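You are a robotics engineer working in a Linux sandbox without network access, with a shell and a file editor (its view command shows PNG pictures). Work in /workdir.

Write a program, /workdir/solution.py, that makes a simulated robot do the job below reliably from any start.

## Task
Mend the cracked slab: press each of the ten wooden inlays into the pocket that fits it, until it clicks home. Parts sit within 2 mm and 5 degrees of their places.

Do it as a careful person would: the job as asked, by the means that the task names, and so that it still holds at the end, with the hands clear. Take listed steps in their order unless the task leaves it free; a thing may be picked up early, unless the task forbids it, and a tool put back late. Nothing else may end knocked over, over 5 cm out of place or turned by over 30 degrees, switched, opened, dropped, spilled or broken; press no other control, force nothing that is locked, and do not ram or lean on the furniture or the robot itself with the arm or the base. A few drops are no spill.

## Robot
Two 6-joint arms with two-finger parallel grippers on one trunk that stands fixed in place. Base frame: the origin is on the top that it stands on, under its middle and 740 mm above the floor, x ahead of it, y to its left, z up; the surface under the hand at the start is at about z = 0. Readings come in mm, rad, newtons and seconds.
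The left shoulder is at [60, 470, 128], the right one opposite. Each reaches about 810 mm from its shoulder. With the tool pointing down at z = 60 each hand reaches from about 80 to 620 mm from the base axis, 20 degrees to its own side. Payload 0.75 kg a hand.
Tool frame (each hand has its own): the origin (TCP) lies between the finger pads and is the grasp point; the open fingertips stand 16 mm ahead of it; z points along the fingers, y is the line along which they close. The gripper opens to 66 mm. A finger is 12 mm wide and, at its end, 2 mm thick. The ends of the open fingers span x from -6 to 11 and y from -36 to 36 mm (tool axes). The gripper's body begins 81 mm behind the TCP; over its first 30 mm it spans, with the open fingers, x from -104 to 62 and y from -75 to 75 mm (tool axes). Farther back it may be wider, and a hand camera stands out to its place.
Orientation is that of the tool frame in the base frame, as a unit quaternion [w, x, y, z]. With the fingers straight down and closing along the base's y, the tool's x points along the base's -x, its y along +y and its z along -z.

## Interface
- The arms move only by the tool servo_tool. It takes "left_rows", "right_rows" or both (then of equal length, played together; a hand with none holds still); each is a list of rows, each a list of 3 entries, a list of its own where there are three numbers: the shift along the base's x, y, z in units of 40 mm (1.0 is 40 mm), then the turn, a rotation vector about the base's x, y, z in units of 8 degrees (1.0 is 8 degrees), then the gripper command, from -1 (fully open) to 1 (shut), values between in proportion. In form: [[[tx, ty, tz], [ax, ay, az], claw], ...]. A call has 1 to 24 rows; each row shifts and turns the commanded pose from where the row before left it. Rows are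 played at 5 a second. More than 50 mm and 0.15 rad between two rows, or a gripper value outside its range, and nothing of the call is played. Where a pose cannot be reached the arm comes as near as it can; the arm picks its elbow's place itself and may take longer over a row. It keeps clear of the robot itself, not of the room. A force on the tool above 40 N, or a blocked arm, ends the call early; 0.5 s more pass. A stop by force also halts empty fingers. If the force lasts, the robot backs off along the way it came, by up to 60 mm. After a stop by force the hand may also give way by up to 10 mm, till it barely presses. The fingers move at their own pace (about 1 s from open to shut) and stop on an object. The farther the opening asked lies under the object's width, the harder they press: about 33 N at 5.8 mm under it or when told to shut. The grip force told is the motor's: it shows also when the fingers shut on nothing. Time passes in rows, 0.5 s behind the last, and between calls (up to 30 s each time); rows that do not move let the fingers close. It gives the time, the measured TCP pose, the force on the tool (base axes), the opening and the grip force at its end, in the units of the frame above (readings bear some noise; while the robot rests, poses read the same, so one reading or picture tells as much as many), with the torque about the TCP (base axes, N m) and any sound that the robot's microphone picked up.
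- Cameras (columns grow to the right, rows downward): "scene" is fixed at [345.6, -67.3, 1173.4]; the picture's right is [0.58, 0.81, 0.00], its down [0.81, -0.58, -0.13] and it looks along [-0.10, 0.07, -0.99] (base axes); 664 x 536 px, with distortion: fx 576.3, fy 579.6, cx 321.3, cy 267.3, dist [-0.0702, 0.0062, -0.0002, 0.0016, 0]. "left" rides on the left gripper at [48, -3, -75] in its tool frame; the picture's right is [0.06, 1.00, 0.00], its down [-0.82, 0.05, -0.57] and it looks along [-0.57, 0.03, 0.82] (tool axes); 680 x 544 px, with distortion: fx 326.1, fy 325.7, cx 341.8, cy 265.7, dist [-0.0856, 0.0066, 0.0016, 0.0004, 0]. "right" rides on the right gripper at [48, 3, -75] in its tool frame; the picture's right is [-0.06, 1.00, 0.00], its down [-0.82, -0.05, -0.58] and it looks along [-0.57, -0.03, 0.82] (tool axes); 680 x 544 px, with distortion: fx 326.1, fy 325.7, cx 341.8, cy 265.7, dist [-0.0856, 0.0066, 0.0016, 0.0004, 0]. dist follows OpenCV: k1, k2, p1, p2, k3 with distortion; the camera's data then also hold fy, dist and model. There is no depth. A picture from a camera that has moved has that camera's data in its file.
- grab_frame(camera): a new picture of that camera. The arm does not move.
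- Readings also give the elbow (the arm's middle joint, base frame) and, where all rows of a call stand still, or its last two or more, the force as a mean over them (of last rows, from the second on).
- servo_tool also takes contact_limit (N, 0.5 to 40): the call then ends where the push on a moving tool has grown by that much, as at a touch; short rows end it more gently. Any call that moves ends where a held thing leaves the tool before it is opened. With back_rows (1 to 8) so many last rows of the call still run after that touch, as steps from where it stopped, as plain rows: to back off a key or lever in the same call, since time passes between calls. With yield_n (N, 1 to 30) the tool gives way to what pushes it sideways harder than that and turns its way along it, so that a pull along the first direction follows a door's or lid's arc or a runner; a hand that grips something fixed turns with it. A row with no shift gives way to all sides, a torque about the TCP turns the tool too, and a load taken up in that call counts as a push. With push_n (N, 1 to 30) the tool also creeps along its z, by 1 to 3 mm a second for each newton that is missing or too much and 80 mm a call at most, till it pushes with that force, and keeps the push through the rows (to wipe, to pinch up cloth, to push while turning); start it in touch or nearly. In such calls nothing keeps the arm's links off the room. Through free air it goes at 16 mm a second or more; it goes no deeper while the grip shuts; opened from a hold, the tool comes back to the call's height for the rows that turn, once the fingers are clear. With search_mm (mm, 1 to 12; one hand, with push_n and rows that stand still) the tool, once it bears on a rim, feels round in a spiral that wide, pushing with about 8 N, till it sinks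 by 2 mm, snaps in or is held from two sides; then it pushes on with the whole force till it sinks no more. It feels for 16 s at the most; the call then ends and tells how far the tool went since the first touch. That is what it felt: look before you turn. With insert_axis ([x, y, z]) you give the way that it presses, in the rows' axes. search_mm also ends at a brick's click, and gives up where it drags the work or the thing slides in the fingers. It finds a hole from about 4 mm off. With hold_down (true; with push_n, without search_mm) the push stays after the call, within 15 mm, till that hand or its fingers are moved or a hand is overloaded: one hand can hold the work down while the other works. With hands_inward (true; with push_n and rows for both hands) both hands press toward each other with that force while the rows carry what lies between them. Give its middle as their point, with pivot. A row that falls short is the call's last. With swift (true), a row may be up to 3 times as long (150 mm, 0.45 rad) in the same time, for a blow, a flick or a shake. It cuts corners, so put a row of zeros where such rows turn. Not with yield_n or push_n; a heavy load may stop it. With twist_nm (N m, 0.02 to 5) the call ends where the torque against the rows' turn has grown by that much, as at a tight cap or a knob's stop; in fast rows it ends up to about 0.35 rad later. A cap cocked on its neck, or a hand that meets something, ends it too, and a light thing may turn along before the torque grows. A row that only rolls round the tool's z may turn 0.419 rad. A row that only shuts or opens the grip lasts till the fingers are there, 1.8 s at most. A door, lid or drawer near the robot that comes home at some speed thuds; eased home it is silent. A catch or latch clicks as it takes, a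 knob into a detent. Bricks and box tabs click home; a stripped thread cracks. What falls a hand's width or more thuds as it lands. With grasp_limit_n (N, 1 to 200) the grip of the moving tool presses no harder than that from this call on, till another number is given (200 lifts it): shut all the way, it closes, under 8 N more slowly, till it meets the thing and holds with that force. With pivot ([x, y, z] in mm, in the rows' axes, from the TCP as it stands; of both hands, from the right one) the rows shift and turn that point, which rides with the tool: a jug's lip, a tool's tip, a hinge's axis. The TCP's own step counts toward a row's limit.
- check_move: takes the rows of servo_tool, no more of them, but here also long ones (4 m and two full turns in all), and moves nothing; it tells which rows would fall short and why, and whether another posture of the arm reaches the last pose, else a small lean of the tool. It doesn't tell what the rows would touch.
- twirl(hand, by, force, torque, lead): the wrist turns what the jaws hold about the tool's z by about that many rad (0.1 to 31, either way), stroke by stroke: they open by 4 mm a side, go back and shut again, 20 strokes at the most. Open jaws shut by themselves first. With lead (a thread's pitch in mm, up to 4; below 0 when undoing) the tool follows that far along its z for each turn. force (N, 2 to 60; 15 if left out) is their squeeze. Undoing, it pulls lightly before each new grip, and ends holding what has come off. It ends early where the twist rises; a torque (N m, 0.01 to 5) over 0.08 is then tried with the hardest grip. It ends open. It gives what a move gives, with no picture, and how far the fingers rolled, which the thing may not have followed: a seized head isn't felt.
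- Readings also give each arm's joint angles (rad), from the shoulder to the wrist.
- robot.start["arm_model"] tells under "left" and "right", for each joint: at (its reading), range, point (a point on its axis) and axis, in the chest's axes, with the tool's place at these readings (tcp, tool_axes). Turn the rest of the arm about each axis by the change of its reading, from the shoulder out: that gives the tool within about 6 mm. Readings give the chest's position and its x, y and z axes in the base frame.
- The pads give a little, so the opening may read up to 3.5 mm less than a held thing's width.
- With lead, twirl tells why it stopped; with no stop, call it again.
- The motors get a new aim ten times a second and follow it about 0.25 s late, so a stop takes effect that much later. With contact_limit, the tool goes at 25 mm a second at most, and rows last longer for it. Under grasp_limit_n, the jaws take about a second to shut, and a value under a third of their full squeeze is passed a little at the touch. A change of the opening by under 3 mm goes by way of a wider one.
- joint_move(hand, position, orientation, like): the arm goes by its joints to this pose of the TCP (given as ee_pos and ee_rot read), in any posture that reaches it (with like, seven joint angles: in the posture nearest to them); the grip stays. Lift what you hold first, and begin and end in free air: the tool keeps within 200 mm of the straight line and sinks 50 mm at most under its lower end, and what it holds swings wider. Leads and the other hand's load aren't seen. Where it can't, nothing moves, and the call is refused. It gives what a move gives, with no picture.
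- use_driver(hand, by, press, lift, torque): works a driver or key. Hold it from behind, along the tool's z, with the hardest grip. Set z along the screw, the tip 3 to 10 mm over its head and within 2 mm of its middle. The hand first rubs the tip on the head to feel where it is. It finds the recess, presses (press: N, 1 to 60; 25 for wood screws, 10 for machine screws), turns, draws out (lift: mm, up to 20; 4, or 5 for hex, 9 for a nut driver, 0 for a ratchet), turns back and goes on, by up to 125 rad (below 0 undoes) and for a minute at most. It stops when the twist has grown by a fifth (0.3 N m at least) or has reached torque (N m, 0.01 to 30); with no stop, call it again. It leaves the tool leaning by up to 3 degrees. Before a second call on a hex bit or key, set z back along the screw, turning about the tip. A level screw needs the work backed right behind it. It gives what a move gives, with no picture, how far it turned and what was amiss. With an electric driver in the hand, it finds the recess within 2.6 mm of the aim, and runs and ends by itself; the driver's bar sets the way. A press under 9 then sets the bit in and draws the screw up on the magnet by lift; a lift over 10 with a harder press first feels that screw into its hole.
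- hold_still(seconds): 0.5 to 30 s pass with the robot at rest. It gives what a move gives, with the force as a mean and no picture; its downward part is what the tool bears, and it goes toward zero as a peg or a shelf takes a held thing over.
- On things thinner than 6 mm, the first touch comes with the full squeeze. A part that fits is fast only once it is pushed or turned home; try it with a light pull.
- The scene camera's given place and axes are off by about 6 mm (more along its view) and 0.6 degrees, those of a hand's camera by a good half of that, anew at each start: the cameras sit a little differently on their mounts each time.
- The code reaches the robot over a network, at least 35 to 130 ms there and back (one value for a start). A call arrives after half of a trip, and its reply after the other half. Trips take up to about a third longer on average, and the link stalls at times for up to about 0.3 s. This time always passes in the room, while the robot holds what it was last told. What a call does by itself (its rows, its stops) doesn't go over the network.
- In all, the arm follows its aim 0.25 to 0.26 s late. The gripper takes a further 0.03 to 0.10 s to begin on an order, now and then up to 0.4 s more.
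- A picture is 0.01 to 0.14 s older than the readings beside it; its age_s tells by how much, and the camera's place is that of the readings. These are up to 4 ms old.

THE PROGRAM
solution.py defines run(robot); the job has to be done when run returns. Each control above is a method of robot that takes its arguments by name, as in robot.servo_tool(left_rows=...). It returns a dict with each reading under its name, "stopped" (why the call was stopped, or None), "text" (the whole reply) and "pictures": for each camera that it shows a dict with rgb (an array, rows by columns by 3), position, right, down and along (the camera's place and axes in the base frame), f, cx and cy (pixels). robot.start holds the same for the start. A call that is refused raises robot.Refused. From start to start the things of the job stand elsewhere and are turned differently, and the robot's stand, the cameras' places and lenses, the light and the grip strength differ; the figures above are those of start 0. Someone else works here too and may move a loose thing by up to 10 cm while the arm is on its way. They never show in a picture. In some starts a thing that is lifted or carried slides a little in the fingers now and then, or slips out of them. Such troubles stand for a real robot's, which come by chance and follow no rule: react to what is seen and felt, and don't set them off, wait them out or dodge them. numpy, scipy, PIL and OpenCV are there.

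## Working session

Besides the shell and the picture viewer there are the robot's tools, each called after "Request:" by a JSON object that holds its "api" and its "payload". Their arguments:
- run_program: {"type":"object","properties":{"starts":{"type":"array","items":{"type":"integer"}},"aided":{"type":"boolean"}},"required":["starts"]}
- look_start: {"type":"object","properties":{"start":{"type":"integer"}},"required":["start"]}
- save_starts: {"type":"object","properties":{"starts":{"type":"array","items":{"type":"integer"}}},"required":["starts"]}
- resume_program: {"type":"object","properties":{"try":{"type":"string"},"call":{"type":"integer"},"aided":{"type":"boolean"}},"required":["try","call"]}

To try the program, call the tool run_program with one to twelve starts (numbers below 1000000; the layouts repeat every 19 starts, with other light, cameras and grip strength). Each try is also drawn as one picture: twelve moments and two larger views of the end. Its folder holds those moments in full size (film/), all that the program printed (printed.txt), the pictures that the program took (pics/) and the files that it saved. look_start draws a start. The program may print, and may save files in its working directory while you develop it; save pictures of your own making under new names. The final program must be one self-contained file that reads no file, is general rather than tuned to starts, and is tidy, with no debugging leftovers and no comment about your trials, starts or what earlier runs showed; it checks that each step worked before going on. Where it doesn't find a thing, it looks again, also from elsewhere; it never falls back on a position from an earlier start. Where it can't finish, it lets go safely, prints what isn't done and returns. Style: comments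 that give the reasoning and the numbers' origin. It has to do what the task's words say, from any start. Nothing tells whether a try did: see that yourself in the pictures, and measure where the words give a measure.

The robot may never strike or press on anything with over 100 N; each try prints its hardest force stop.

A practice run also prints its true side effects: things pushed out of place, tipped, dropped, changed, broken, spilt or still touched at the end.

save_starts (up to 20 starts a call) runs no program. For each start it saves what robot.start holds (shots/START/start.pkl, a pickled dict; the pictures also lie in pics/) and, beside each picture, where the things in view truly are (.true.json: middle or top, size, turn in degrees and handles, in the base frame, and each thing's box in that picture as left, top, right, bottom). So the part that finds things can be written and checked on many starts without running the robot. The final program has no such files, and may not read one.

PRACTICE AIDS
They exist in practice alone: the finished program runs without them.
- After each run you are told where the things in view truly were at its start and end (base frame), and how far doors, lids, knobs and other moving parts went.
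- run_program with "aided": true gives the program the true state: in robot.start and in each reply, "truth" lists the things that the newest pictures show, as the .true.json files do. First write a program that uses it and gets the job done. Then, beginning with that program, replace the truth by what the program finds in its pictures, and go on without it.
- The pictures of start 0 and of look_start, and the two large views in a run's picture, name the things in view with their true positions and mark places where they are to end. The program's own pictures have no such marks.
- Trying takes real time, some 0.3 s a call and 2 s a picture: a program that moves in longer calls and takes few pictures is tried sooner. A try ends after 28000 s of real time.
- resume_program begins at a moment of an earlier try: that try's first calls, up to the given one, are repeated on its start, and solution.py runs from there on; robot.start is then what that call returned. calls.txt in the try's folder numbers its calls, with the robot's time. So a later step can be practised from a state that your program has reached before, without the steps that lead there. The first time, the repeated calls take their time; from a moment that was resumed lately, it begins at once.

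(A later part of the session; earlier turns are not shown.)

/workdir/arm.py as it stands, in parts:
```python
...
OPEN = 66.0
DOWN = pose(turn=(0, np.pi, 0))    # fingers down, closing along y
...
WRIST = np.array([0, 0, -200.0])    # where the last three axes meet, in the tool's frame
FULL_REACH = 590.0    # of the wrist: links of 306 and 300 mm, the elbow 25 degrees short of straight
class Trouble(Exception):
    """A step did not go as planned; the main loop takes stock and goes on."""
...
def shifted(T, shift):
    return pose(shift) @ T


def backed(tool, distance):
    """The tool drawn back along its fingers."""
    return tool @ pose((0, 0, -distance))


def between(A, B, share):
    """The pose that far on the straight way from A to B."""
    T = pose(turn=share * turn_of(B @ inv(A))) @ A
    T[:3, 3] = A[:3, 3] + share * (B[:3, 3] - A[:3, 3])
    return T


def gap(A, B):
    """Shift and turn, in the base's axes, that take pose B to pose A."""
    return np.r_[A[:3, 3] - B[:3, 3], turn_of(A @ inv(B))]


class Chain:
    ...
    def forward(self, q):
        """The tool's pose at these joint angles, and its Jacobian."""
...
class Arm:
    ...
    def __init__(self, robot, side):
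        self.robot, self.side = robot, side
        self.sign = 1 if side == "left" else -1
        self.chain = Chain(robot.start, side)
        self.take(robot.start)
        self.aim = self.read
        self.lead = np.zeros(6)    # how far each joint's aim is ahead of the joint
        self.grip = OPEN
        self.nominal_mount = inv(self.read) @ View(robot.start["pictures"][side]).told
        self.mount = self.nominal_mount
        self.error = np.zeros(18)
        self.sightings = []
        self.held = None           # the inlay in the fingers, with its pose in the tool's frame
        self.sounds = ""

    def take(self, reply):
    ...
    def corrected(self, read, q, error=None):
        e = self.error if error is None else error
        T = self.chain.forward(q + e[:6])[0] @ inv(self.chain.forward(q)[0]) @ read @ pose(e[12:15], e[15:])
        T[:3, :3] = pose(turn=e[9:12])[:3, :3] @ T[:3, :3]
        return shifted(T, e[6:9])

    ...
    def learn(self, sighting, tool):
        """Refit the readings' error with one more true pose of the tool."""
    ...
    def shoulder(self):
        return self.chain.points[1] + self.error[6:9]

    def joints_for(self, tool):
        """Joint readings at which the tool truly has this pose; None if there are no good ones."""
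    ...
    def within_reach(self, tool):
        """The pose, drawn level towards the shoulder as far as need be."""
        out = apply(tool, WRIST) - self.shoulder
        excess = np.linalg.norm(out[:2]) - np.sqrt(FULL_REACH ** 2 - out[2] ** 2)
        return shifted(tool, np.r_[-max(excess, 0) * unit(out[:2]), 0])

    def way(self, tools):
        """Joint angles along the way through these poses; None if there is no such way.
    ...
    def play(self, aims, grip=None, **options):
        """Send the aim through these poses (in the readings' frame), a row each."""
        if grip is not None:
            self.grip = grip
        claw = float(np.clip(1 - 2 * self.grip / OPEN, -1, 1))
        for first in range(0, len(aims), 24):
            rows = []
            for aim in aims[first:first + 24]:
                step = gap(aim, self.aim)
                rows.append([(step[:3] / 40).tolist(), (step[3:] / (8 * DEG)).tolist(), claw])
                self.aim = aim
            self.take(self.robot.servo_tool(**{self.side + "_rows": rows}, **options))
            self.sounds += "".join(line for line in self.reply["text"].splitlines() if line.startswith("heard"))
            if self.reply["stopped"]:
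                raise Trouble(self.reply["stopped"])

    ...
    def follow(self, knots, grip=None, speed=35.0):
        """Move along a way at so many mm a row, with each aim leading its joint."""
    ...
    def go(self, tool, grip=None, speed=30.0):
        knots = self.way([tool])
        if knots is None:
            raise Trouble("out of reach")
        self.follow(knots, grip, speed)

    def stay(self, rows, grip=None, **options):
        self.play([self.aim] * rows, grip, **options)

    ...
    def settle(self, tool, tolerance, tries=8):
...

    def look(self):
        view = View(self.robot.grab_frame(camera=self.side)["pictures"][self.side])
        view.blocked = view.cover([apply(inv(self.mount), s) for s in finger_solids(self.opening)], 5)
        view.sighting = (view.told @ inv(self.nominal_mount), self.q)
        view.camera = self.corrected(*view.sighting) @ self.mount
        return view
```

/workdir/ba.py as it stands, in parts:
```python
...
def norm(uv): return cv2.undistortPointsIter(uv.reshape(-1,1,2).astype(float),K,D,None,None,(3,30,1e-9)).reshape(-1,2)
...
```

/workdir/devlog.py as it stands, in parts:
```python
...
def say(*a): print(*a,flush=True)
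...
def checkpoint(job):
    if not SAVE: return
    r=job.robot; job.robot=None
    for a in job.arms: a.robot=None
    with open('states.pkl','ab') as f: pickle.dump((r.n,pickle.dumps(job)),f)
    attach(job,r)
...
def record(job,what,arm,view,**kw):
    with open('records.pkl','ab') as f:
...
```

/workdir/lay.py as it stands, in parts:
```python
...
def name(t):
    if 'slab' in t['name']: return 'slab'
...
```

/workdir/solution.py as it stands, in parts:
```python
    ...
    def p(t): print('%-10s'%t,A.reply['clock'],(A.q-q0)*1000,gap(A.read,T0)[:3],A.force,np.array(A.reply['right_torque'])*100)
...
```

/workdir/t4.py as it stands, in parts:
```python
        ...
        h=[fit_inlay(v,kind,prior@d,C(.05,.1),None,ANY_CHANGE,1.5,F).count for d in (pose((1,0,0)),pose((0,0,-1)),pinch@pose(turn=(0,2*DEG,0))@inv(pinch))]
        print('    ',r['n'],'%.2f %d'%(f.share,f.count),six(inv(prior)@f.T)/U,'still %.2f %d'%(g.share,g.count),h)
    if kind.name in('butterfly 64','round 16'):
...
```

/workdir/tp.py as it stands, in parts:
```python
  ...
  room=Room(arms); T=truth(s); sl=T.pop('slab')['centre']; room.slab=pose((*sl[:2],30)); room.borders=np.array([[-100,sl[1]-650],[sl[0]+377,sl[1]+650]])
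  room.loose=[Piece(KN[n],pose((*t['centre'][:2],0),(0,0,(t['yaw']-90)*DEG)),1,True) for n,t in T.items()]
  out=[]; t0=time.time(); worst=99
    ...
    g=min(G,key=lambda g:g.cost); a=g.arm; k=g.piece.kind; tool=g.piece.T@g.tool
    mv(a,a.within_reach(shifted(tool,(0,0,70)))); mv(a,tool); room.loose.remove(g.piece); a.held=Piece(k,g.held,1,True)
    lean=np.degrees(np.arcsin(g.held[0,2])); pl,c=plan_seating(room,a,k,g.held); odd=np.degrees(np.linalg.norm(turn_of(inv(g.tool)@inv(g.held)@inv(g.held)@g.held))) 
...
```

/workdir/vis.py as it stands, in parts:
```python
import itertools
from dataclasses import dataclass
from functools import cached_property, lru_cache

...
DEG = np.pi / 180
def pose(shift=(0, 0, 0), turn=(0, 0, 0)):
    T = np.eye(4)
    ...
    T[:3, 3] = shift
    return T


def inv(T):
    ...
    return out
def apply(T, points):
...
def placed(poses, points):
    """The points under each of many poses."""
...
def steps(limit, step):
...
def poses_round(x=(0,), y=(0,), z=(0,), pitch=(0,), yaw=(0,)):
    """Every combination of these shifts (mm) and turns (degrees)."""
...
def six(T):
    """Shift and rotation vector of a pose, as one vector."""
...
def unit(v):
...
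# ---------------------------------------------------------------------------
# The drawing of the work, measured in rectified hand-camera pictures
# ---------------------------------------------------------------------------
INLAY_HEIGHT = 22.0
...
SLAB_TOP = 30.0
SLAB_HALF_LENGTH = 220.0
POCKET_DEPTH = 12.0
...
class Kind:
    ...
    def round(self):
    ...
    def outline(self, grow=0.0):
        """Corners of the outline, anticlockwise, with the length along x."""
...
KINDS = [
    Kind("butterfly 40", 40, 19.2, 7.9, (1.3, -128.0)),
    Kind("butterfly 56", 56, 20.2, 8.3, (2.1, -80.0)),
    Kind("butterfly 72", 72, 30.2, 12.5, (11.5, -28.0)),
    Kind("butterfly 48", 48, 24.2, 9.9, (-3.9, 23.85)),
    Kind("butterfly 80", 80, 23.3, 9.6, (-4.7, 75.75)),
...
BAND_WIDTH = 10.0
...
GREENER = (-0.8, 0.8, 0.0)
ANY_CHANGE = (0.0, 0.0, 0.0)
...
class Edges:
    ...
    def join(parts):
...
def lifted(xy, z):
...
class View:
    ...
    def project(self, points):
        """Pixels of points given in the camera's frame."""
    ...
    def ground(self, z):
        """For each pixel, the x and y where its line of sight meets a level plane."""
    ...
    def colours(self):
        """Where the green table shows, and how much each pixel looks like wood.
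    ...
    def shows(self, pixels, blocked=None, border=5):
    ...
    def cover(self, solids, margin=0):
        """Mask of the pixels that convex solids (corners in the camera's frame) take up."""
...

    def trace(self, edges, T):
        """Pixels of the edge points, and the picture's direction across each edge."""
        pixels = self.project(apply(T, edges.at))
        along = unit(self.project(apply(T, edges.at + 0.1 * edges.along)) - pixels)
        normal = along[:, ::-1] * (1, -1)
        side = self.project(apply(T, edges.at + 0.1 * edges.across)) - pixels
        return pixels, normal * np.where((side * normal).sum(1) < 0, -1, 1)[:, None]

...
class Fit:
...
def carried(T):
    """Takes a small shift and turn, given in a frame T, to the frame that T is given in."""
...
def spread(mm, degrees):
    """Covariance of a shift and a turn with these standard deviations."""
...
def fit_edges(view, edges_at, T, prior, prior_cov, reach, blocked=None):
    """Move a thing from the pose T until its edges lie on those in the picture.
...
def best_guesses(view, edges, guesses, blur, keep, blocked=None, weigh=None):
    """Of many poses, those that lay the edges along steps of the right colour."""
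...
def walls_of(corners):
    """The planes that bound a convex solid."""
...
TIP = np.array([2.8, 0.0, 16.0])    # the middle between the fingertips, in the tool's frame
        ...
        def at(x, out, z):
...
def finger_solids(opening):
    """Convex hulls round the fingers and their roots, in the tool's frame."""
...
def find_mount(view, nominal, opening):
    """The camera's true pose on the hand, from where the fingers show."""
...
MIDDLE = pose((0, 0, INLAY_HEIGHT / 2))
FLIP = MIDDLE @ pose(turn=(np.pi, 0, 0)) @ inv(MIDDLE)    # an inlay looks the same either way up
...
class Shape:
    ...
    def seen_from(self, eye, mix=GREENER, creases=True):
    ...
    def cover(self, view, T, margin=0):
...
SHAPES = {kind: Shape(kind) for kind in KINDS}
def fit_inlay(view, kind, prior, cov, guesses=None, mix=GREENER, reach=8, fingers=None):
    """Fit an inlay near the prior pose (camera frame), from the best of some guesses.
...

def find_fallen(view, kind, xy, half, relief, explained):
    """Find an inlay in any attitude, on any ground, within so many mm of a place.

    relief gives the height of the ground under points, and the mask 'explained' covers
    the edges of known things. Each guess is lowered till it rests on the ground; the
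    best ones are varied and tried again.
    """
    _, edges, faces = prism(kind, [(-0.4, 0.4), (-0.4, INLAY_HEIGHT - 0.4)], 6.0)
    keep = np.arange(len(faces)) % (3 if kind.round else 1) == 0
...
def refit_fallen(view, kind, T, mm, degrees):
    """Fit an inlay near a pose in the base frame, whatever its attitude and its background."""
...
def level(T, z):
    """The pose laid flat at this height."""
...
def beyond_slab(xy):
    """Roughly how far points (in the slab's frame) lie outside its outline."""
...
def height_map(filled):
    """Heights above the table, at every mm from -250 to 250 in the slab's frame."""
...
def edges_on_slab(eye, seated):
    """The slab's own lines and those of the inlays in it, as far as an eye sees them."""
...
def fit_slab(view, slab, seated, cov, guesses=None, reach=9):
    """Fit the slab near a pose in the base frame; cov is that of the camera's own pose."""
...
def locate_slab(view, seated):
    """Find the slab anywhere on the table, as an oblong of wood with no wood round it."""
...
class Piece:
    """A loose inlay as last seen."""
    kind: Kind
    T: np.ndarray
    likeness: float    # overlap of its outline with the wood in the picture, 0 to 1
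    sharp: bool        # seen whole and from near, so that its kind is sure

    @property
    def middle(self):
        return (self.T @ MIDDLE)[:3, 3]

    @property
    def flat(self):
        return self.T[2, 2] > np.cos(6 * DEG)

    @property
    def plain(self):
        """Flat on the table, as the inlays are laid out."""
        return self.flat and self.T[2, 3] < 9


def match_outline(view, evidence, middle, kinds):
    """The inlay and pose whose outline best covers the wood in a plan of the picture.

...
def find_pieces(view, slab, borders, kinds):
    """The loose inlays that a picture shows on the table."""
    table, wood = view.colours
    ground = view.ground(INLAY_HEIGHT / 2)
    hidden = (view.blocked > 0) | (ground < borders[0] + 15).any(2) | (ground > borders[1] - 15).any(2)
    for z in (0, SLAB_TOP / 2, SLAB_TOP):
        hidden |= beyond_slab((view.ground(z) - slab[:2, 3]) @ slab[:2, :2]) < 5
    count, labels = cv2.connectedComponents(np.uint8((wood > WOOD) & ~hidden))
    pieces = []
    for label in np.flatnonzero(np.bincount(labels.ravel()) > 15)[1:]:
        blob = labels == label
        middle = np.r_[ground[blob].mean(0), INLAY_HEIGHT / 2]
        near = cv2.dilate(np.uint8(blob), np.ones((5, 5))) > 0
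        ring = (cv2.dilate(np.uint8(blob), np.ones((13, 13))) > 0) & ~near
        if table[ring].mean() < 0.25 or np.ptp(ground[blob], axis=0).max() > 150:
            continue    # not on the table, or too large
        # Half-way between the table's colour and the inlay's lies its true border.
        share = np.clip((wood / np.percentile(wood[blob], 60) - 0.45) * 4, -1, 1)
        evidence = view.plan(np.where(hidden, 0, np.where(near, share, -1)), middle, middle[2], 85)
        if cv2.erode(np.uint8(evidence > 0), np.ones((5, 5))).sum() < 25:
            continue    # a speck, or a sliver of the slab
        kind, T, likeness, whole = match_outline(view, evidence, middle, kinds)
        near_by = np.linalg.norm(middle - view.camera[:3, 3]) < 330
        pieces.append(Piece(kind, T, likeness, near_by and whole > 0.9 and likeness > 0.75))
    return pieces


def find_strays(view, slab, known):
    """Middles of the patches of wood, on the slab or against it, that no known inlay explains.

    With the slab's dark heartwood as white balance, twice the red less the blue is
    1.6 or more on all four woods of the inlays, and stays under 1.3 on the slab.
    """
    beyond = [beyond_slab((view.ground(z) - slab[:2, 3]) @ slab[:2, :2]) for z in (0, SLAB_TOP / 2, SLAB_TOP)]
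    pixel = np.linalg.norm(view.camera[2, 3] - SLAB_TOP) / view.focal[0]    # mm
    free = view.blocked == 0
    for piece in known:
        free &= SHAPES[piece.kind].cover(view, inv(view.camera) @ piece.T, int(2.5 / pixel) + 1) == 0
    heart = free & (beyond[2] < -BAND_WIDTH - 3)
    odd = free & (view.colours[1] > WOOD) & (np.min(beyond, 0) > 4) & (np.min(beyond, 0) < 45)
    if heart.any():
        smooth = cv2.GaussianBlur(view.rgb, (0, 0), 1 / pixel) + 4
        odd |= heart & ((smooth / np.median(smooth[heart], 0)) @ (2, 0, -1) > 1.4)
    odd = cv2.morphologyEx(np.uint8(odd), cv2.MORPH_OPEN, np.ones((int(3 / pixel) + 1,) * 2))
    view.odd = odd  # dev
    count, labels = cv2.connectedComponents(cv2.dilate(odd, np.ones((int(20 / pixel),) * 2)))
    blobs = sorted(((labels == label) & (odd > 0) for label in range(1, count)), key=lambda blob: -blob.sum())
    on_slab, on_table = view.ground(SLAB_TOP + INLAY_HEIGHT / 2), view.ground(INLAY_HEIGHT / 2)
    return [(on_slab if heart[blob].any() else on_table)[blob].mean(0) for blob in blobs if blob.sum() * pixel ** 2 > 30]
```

View /workdir/v/a.png

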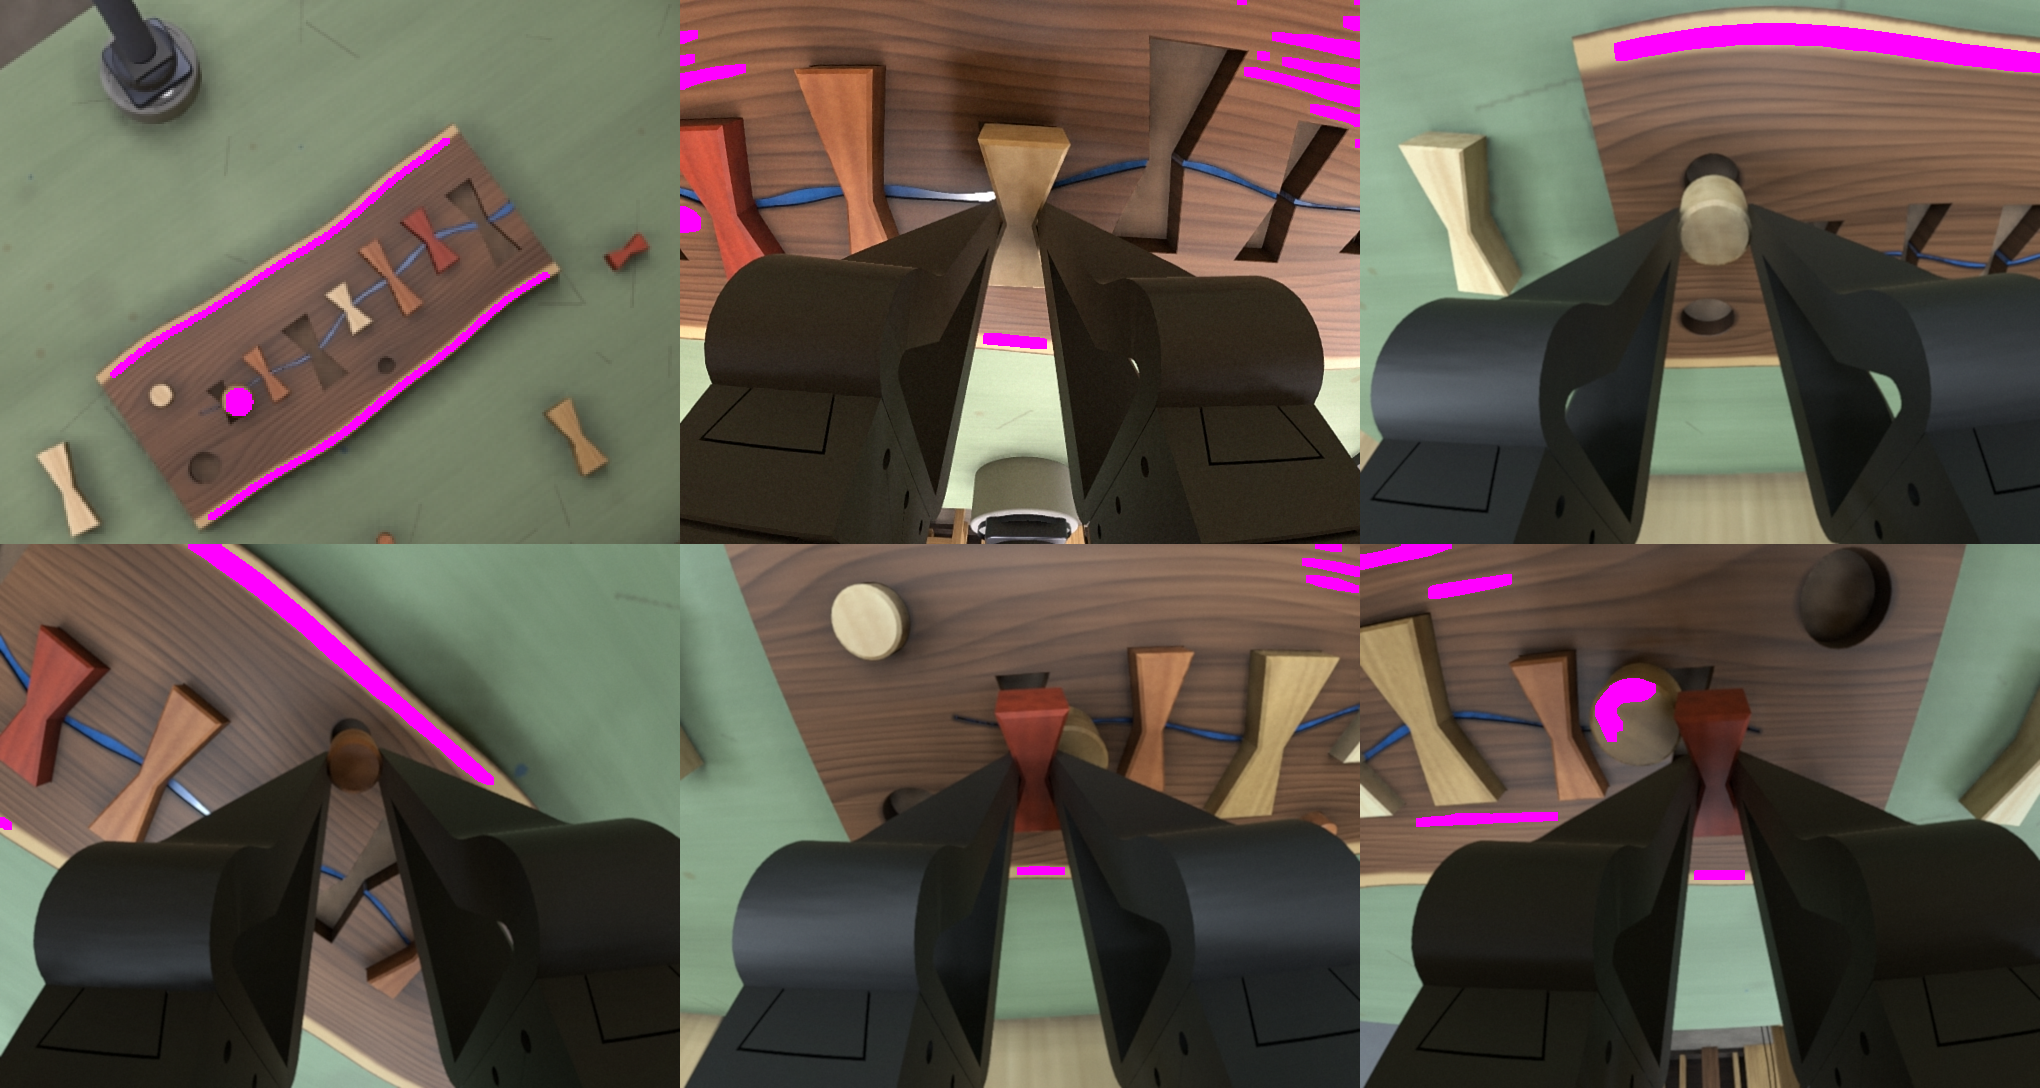

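```bash
cd /workdir; python - <<'E'
s=open('vis.py').read()
s=s.replace("heart = free & (beyond[2] < -BAND_WIDTH - 3)","heart = free & (beyond[2] < -2 * BAND_WIDTH - 3)    # within the bark and the sapwood")
s=s.replace("pixel = np.linalg.norm(view.camera[2, 3] - SLAB_TOP) / view.focal[0]","pixel = (view.camera[2, 3] - SLAB_TOP) / view.focal[0]")
s=s.replace('''    likeness: float    # overlap of its outline with the wood in the picture, 0 to 1
    sharp: bool        # seen whole and from near, so that its kind is sure
''','''    sharp: bool = True    # seen whole and from near, so that its kind is sure
''')
s=s.replace("pieces.append(Piece(kind, T, likeness, near_by and whole > 0.9 and likeness > 0.75))","pieces.append(Piece(kind, T, near_by and whole > 0.9 and likeness > 0.75))")
s=s.replace('''    """A loose inlay as last seen."""''','''    """An inlay as last seen."""''')
s=s.replace('''        return self.flat and self.T[2, 3] < 9
''','''        return self.flat and self.T[2, 3] < 9

    def distance(self, points):
        return SHAPES[self.kind].distance(apply(inv(self.T), points))
''')
s=s.replace('''    def trace(self, edges, T):''','''    def lines(self, edges, T):
        """Mask of the pixels on and next to a thing's edges."""
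        mask = np.zeros_like(self.blocked)
        ends = self.project(apply(T, np.stack([edges.at - 2 * edges.along, edges.at + 2 * edges.along], 1)))
        cv2.polylines(mask, list(np.rint(np.clip(ends, -3000, 3000)).astype(np.int32)), False, 1, 5)
        return mask

    def trace(self, edges, T):''')
open('vis.py','w').write(s)

s=open('arm.py').read()
s=s.replace('''        for first in range(0, len(aims), 24):
            rows = []
            for aim in aims[first:first + 24]:
                step = gap(aim, self.aim)
                rows.append([(step[:3] / 40).tolist(), (step[3:] / (8 * DEG)).tolist(), claw])
                self.aim = aim
            self.take(self.robot.servo_tool(**{self.side + "_rows": rows}, **options))
''','''        rows = []
        for aim in aims:
            step, self.aim = gap(aim, self.aim), aim
            # A row may be 50 mm and 0.15 rad long.
            parts = int(max(np.linalg.norm(step[:3]) / 49, np.linalg.norm(step[3:]) / 0.147)) + 1
            rows += [[(step[:3] / parts / 40).tolist(), (step[3:] / parts / (8 * DEG)).tolist(), claw]] * parts
        for first in range(0, len(rows), 24):
            self.take(self.robot.servo_tool(**{self.side + "_rows": rows[first:first + 24]}, **options))
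''')
s=s.replace('''    def look(self):''','''    def withdraw(self, tool):
        """Leave the work. After pressing, the robot's aim lies deep, so one move may fall short."""
        tool = self.within_reach(tool)
        for _ in range(3):
            self.go(tool, speed=12)
            if self.tool[2, 3] > tool[2, 3] - 6:
                return

    def press(self, forces):
        """Press straight down, harder each time, till something clicks; then ease off."""
        down = [0, 0, -1]
        for force in forces:
            if not self.clicked:
                self.stay(6, push_n=force, insert_axis=down)
                say('      push', force, self.tool[:3, 3], self.force, self.sounds)
        self.stay(3, push_n=2, insert_axis=down)
        say('      ease', self.tool[:3, 3], self.force, self.sounds)

    @property
    def clicked(self):
        return "snap" in self.sounds or "click" in self.sounds

    def look(self):''')
open('arm.py','w').write(s)
E
cat > plan.py <<'E'
from arm import *

# ---------------------------------------------------------------------------
# What is known of the table, and where the hand fits
# ---------------------------------------------------------------------------
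PROUD = INLAY_HEIGHT - POCKET_DEPTH
GRIP_DEPTH = 7.5      # of the fingertips below the inlay's top; 10 mm stay above the slab
HEADROOM = 18         # the arm may sag 6 mm below its way


def lattice(*spans):
    """Points at most 25 mm apart that fill a box."""
    return np.array(list(itertools.product(*(np.linspace(a, b, int((b - a) / 25) + 2) for a, b in spans))))


# The hand in the tool's frame: rail, motor, camera and wrist, as the pictures show them.
BODY = np.concatenate([lattice((-35, 35), (-74, 74), (-105, -81)), lattice((-110, -40), (-30, 30), (-150, -81)),
                       lattice((41, 65), (-24, 24), (-110, -70)), lattice((-36, 36), (-36, 36), (-210, -140))])


def finger_points(opening):
    rings = [(16, -2, 8, 2.4), (8, -5, 9.5, 5.7), (0, -8, 11, 9), (-12, -12, 13.5, 14),
             (-24, -17, 16, 19), (-56, -29, 23, 32)]    # z, from x, to x, thickness
    return np.array([(x, side * (opening / 2 + y), z) for z, x0, x1, thickness in rings
                     for x in (x0, x1) for y in (0, thickness) for side in (-1, 1)])


def inlay_points(kind):
    return lattice((-kind.length / 2, kind.length / 2), (-kind.width / 2, kind.width / 2), (0, INLAY_HEIGHT))


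def symmetries(kind):
    """The turns that leave an inlay's shape as it is."""
    return poses_round(yaw=range(0, 360, 15 if kind.round else 180))


class Room:
    def __init__(self, arms):
        self.arms = arms
        self.slab = None
        self.borders = None    # the table's least and greatest x and y
        self.loose = []
        self.started = []      # kinds in their pockets that have not clicked yet
        self.seated = []
        self.fallen = []       # kinds that may have come to rest any way up

    @property
    def filled(self):
        return self.seated + self.started

    @property
    def missing(self):
        return [kind for kind in KINDS if kind not in self.filled]

    @property
    def lost(self):
        return len(self.missing) > len(self.loose) + sum(arm.held is not None for arm in self.arms)

    @property
    def inlays(self):
        return self.loose + [Piece(kind, self.slab @ seat(kind)) for kind in self.filled]

    @property
    def cruise(self):
        """A height that clears everything; a lost inlay may lie on its side on the others."""
        tops = [apply(piece.T, SHAPES[piece.kind].corners)[:, 2].max() for piece in self.loose]
        return max(tops + [SLAB_TOP + PROUD + 30 * self.lost]) + HEADROOM

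    def relief(self, points):
        """Height of the table, the slab, a pocket's floor or a seated inlay under points."""
        cells = np.rint(np.clip(apply(inv(self.slab), points), -250, 250)).astype(int) + 250
        return height_map(tuple(self.filled))[cells[..., 0], cells[..., 1]]

    def fixed_clearance(self, points):
        """Distance of points from the wall at the table's far edge and from the robot's stand."""
        middle = np.mean([arm.shoulder[:2] for arm in self.arms], axis=0)
        # Uprights as x and y, radius and height: the trunk, its foot, each arm's plate and column.
        uprights = [(middle + (-80, 0), 22, 2000), (middle + (-75, 0), 52, 35)]
        for arm in self.arms:
            uprights += [(arm.shoulder[:2] + (-15, 0), 100, 25), (arm.shoulder[:2], 70, 200)]
        gaps = [np.maximum(np.linalg.norm(points[..., :2] - xy, axis=-1) - radius, points[..., 2] - top)
                for xy, radius, top in uprights]
        return np.min(gaps + [self.borders[1][0] - 10 - points[..., 0]], axis=0)

    def clearance(self, points, inlays, top=SLAB_TOP + PROUD):
        """Distance of points from the fixed things, from the slab up to that top, and from these inlays."""
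        slab = np.maximum(beyond_slab(apply(inv(self.slab), points)), points[..., 2] - top)
        return np.min([self.fixed_clearance(points), slab] + [piece.distance(points) for piece in inlays], axis=0)

    def strain(self, arm, tools):
        """Cost of the stretch: the straighter the arm, the more it sags."""
        reach = np.linalg.norm(placed(tools, WRIST[None])[:, 0] - arm.shoulder, axis=1)
        return np.where(reach > FULL_REACH, np.inf, (np.maximum(reach - 530, 0) / 28) ** 2)

    def effort(self, arm, tools, opening=None, skip=None):
        """Cost of tool poses for stretch and crowding; infinite where they won't do."""
        cost = self.strain(arm, tools)
        near = np.isfinite(cost)
        if near.any():
            body = placed(tools[near], BODY)
            room = np.minimum(self.clearance(body, self.loose), body[..., 2]).min(1)
            cost[near] += np.where(room < 8, np.inf, (np.maximum(38 - room, 0) / 10) ** 2)
            if opening is not None:
                fingers = placed(tools[near], finger_points(opening))
                others = [piece for piece in self.inlays if piece is not skip]
                room = np.minimum(self.clearance(fingers, others, SLAB_TOP), fingers[..., 2]).min(1)
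                cost[near] += np.where(room < -3, np.inf, (np.maximum(10 - room, 0) / 3) ** 2)
        return cost

    def obstructed(self, piece):
        """Whether another inlay lies on or next to this one's pocket."""
        points = apply(self.slab @ pose((*piece.kind.pocket, 0)), inlay_points(piece.kind))
        return any(other.distance(points).min() < 20 for other in self.loose if other is not piece and not other.plain)

    def note(self, view, found, tolerance):
        """Bring the list of loose inlays up to date with what a picture shows."""
        table = view.colours[0]
        found, kept = list(found), []
        for old in self.loose:
            new = min(found, key=lambda piece: np.linalg.norm(piece.middle - old.middle), default=None)
            distance = np.inf if new is None else np.linalg.norm(new.middle - old.middle)
            pixels = view.pixels(old.middle + lifted(old.kind.outline()[:, ::-1] * 0.2, 0))
            if distance < 25:
                found.remove(new)
                kept.append(old if not old.plain or old.sharp and not new.sharp and distance < tolerance else new)
            elif not (view.shows(pixels).all() and table[tuple(pixels.astype(int).T[::-1])].all()):
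                kept.append(old)    # hidden, but not seen to be gone
        self.loose = kept + found


# ---------------------------------------------------------------------------
# Choosing a grasp, a way into the pocket, or a place to hand the inlay over
# ---------------------------------------------------------------------------
MOST_LEAN = 20      # degrees, for pressing in; the fingertips' corners then still clear the slab


@dataclass
class Grasp:
    cost: float
    arm: Arm
    piece: Piece
    tool: np.ndarray      # the tool's pose in the inlay's frame, before the fingers shut
    held: np.ndarray      # the inlay's pose in the tool's frame, after it
    opening: float
    width: float          # of the inlay between the fingers


def grip_pose(lean, roll=0):
    """The tool in an inlay's frame: fingers across the waist, leaning along the length."""
    tip = INLAY_HEIGHT - GRIP_DEPTH + 5 * abs(np.sin(lean * DEG))    # the tip is 10 mm wide
    return pose((0, 0, tip), (roll * DEG, 0, 0)) @ pose(turn=(0, lean * DEG, 0)) @ DOWN @ pose(-TIP)


def cheapest(arm, tools, costs):
    """Index and cost of the best pose that the joints allow."""
    for i in np.argsort(costs)[:40]:
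        if np.isfinite(costs[i]) and arm.joints_for(tools[i]) is not None:
            return i, costs[i]
    return None, np.inf


def aversion(tools, shunned):
    """Cost that makes a new attempt differ from those that failed."""
    cost = np.zeros(len(tools))
    for failed in shunned:
        near = np.linalg.norm(tools[:, :3, 3] - failed[:3, 3], axis=1) < 40
        cost += 6 * near * np.exp(-((tools[:, :3, :3] - failed[:3, :3]) ** 2).sum((1, 2)) / 0.15)
    return cost


def plan_seating(room, arm, kind, held, shunned=()):
    """The best way round for a held inlay in its pocket: its pose on the slab's top, and the cost."""
    places = pose((*kind.pocket, 0)) @ symmetries(kind)
    tools = room.slab @ places @ inv(held)
    costs = room.effort(arm, tools) + room.strain(arm, pose((0, 0, 25)) @ tools) / 4
    i, cost = cheapest(arm, tools, costs + aversion(tools, shunned))
    return (None if i is None else places[i]), cost


def seating_cost(room, arm, kind):
    """What it costs this arm to seat an inlay that it has grasped well."""
    return min(plan_seating(room, arm, kind, inv(grip_pose(lean)))[1] + (lean / 12) ** 2 for lean in (0, -14, 14))


def relay_cost(room, kind):
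    """What it costs to set an inlay down and let the better placed arm seat it."""
    return 9 + min(min(seating_cost(room, arm, kind) for arm in room.arms), 100)


def plan_grasp(room, arm, piece, shunned=()):
    """The arm's best grasp across the waist, counting what must follow; None if there is none.

    Beyond the plain reach the tool leans outward. The jaws then also come in askew,
    and turn the inlay into line as they shut.
    """
    kind, best = piece.kind, None
    relay, width = relay_cost(room, kind), kind.waist or kind.width
    plain = [(lean, 0, 0) for lean in (0, -7, 7, -14, 14, -MOST_LEAN, MOST_LEAN)]
    steep = [(lean, 0, 0) for lean in (-28, 28, -35, 35)]
    askew = [] if kind.round else [(lean, roll, skew) for lean in (0, -20, 20, -28, 28, -35, 35)
                                   for roll in (0, -12, 12) for skew in (0, -18, 18, -35, 35) if roll or skew]
    for lean, roll, skew in plain + steep + askew:
        cost = (lean / 12) ** 2 + (roll / 5) ** 2 + (skew / 12) ** 2
        if best is not None and cost + relay * ((lean, roll, skew) not in plain) >= best.cost:
            continue
        opening = width + (15 if kind.round else 20) + 0.55 * abs(skew)
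        turns = symmetries(kind) @ pose(turn=(0, 0, skew * DEG)) @ grip_pose(lean, roll)
        tools = piece.T @ turns
        tilt = (np.maximum(np.arccos(-tools[:, 2, 2].clip(-1, 1)) - 35 * DEG, 0) / (3 * DEG)) ** 2
        i, effort = cheapest(arm, tools, room.effort(arm, tools, opening, piece) + tilt + aversion(tools, shunned))
        if i is None:
            continue
        held = inv(grip_pose(lean))
        onward = plan_seating(room, arm, kind, held)[1] if (lean, roll, skew) in plain else np.inf
        cost += effort + min(onward, relay)
        if best is None or cost < best.cost:
            best = Grasp(cost, arm, piece, turns[i], held, opening, width)
    return best


def landing(kind, held):
    """The flattest pose of a held inlay on the table that keeps the hand off the table.

    Also by how many degrees its weight then pulls it over onto its flat face.
    """
    tool = inv(held)
    upright = FLIP if tool[2, 2] > 0 else np.eye(4)
    axis = unit(np.cross((upright @ tool)[:3, 2], (0, 0, -1)))
    for tilt in np.arange(0, 90, 2) * DEG:
        T = pose(turn=axis * tilt) @ upright
        corners = apply(T, SHAPES[kind].corners)
        lowest = corners[:, 2].min()
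        if apply(T @ tool, BODY)[:, 2].min() > lowest + 12:
            break
    arms = corners[corners[:, 2] < lowest + 0.5] - (T @ MIDDLE)[:3, 3]
    margin = np.arctan2((arms @ np.cross(axis, (0, 0, 1))).max(), -arms[0, 2]) / DEG
    return shifted(T, (0, 0, -lowest)), margin


def plan_righting(room, arm, piece, shunned=()):
    """The arm's best grasp of an inlay on its side or its end; None if there is none."""
    kind, up, middle = piece.kind, piece.T[2, :3], MIDDLE[:3, 3]
    ex, ey, ez = np.eye(3)
    # The line along which the fingers close, the width there, and a point on that line.
    if kind.round:
        pinches = [(unit(np.cross(up, ez)), kind.width, middle), (ez, INLAY_HEIGHT, middle)]
    else:
        pinches = [(ez, INLAY_HEIGHT, middle + side * 0.36 * kind.length * ex) for side in (-1, 1)]
        pinches += [(ex, kind.length, middle)] * (kind.length < OPEN - 8)
    grasps = []
    for (line, width, point), side, pitch in itertools.product(pinches, (-1, 1), range(-40, 41, 10)):
        if abs(line @ up) > 0.6:
            continue
        y = side * line
        z = pose(turn=y * pitch * DEG)[:3, :3] @ unit(y * (y @ up) - up)
        tip = point + 3 * z
        if line is ez:    # as near to the top as will hold, to leave room for tipping the hand
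            inside = point - np.arange(0, 90, 0.5)[:, None] * z
            tip = inside[SHAPES[kind].distance(inside) < 0][-1] + 8 * z
        tool = pose(tip)
        tool[:3, :3] = np.c_[np.cross(y, z), y, z]
        tool = tool @ pose(-TIP)
        opening, tools = min(width + 13, OPEN), (piece.T @ tool)[None]
        i, cost = cheapest(arm, tools, room.effort(arm, tools, opening, piece) + aversion(tools, shunned))
        if i is not None:
            cost += 12 + (pitch / 30) ** 2 + 15 * np.exp(-landing(kind, inv(tool))[1] / 12)
            grasps.append(Grasp(cost, arm, piece, tool, inv(tool), opening, width))
    return min(grasps, key=lambda grasp: grasp.cost, default=None)


def plan_set_down(room, arm, kind, held):
    """A free place on the table from which an upright grasp leads into the pocket."""
    spots = lattice((90, 600), (-450, 450))
    spots = spots[room.clearance(lifted(spots, 0), room.loose) > kind.width / 2 + 15]
    places = np.tile(poses_round(yaw=range(0, 360, 20)), (len(spots), 1, 1))
    places[:, :2, 3] = np.repeat(spots, 18, axis=0)
    seating = {other: min(seating_cost(room, other, kind), 100) for other in room.arms}

    def onward(places, cost_of):
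        return np.min([cost_of(other, places @ grip_pose(lean)) + (lean / 10) ** 2 + seating[other]
                       for other in room.arms for lean in (0, -14, 14)], axis=0)

    attitude, _ = landing(kind, held)
    tools = places @ attitude @ inv(held)
    # One that is let go on an edge needs room to fall flat.
    wanted = 30 if abs(attitude[2, 2]) > 0.99 else 50
    free = room.clearance(placed(places, inlay_points(kind)), room.loose).min(1)
    costs = (np.where(free < 10, np.inf, (np.maximum(wanted - free, 0) / 8) ** 2)
             + np.linalg.norm(places[:, :3, 3] - arm.tool[:3, 3], axis=1) / 300)
    rough = costs + room.strain(arm, tools) + onward(places, room.strain)
    for short in np.array_split(np.argsort(rough)[:2000], 8):
        i, _ = cheapest(arm, tools[short], costs[short] + room.effort(arm, tools[short], arm.opening + 8)
                        + onward(places[short], lambda other, grips: room.effort(other, grips, kind.width + 20)))
        if i is not None:
            return places[short][i] @ attitude
    return None


def plan_touch(room, point, shunned=()):
    """The arm, and the pose of its tool, that best bring the fingertips down on a point."""
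    turns = np.array([pose(point, (0, 0, yaw * DEG)) @ pose(turn=(0, lean * DEG, 0))
                      for yaw in range(0, 360, 30) for lean in (0, -12, 12, -24, 24)])
    tools = turns @ DOWN @ pose(-TIP)
    costs = (np.arccos(turns[:, 2, 2].clip(-1, 1)) / (12 * DEG)) ** 2 + (1 - turns[:, 0, 0]) / 4 + aversion(tools, shunned)
    plans = [(*cheapest(arm, tools, costs + room.effort(arm, tools)), arm) for arm in room.arms]
    i, _, arm = min(plans, key=lambda plan: plan[1])
    if i is None:
        raise Trouble("out of reach")
    return arm, tools[i]


def plan_way(room, arm, goal):
    """Joint angles of a way to the goal: straight up, across at a safe height, straight down."""
    points = np.concatenate([finger_points(arm.opening), BODY]
                            + ([apply(arm.held.T, inlay_points(arm.held.kind))] if arm.held else []))
    first, last = arm.tool, goal
    # Half-way round from one lean to another, other parts hang lowest.
    lowest = min((points @ between(first, last, share)[2, :3]).min() for share in (0, 0.25, 0.5, 0.75, 1))

    def raised(tool):
        return arm.within_reach(shifted(tool, (0, 0, max(room.cruise - lowest - tool[2, 3], 0))))

    def drawn_in(tool):
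        # Within this patch the hand may turn freely, clear of trunk, shoulder and wall.
        out = tool[:2, 3] - arm.shoulder[:2]
        xy = arm.shoulder[:2] + unit(out) * np.clip(np.linalg.norm(out), 300, 420)
        return arm.within_reach(shifted(tool, np.r_[np.maximum(xy, (230, -np.inf)) - tool[:2, 3], 10]))

    def margin(knots):
        tools = np.array([arm.corrected(arm.chain.forward(q)[0], q) for q in knots])
        return room.fixed_clearance(placed(tools, BODY)).min(1)

    first, last = raised(first), raised(last)
    ways = [arm.way([first, *via, last, goal]) for via in ([], [drawn_in(first), drawn_in(last)])]
    ways = [knots for knots in ways if knots is not None]
    if not ways:
        raise Trouble("no way there")
    return max(ways, key=lambda knots: min(margin(knots).min(), *(margin(knots[[0, -1]]) - 3), 30))
E
cat > job.py <<'E'
from plan import *

# ---------------------------------------------------------------------------
# The job
# ---------------------------------------------------------------------------
# Misses of the tool that may remain (x, y, z in mm, then the turns). An inlay's
# chamfer and its play let it in from 1.3 mm off.
GRASP_TOLERANCE = np.r_[1.6, 1.6, 1.0, 1.5 * DEG, 1.5 * DEG, 2.5 * DEG]
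PRESS_TOLERANCE = np.r_[1.2, 1.2, 3.0, 3 * DEG, 3 * DEG, 6 * DEG]
PINCH = pose((0, 0, INLAY_HEIGHT - GRIP_DEPTH / 2))    # where the pads hold an inlay
U = np.r_[1, 1, 1, DEG, DEG, DEG]  # dev


def upright(T):
    """The pose stood upright; its height stays as this arm's camera measured it."""
    return level(T @ MIDDLE, (T @ MIDDLE)[2, 3]) @ inv(MIDDLE)


class Job:
    def __init__(self, robot):
        self.robot = robot
        self.arms = [Arm(robot, side) for side in ("left", "right")]
        self.room = Room(self.arms)
        self.scene_camera = None
        self.parked = []
        self.attempt = None    # the tool's pose in the step at hand
        self.shunned = []      # those at which a step failed
        self.presses = Counter()
        self.sought = False    # whether a lost inlay has been looked for since the last mishap

    # -- getting about

    def travel(self, arm, goal, grip=None):
        for other in self.arms:
            if other is not arm:
                self.park(other)
        if arm in self.parked:
            self.parked.remove(arm)
        arm.follow(plan_way(self.room, arm, arm.within_reach(goal)), grip, 25 if arm.held else 35)

    def park(self, arm):
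        """High in front of its shoulder an arm hides least of the table from the scene camera."""
        if arm not in self.parked:
            goal = pose((*arm.shoulder[:2] + (230, 0), 260)) @ DOWN
            arm.follow(plan_way(self.room, arm, goal), speed=25 if arm.held else 44)
            self.parked.append(arm)

    # -- the whole table

    def scene_view(self):
        return View(self.robot.grab_frame(camera="scene")["pictures"]["scene"])

    def take_bearings(self, view):
        """From here on all places are reckoned from the slab as this scene picture shows it."""
        room = self.room
        fit = locate_slab(view, room.filled)
        room.slab = level(view.told @ fit.T, SLAB_TOP)
        self.scene_camera = view.camera = room.slab @ inv(fit.T)
        room.borders = np.percentile(view.ground(0)[view.colours[0]], (0.3, 99.7), axis=0)
        say('bearings %.2f' % fit.share, six(room.slab) / U, room.borders.ravel())

    def find_slab(self, view):
        """Take the slab's place from a scene picture."""
        room = self.room
        view.camera = self.scene_camera
        fit = fit_slab(view, room.slab, room.filled, spread(3, (0.1, 0.1, 1)), reach=4)
        if fit.share < 0.6:
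            fit = max(fit, locate_slab(view, room.filled), key=lambda fit: fit.count)
        say('  scene slab %.2f' % fit.share, gap(view.camera @ fit.T, room.slab) / U)
        if fit.share < 0.35:
            raise Trouble("the slab is not to be seen")
        # From over a metre away its distance is the least sure; it lies on the table.
        seen = view.camera @ fit.T
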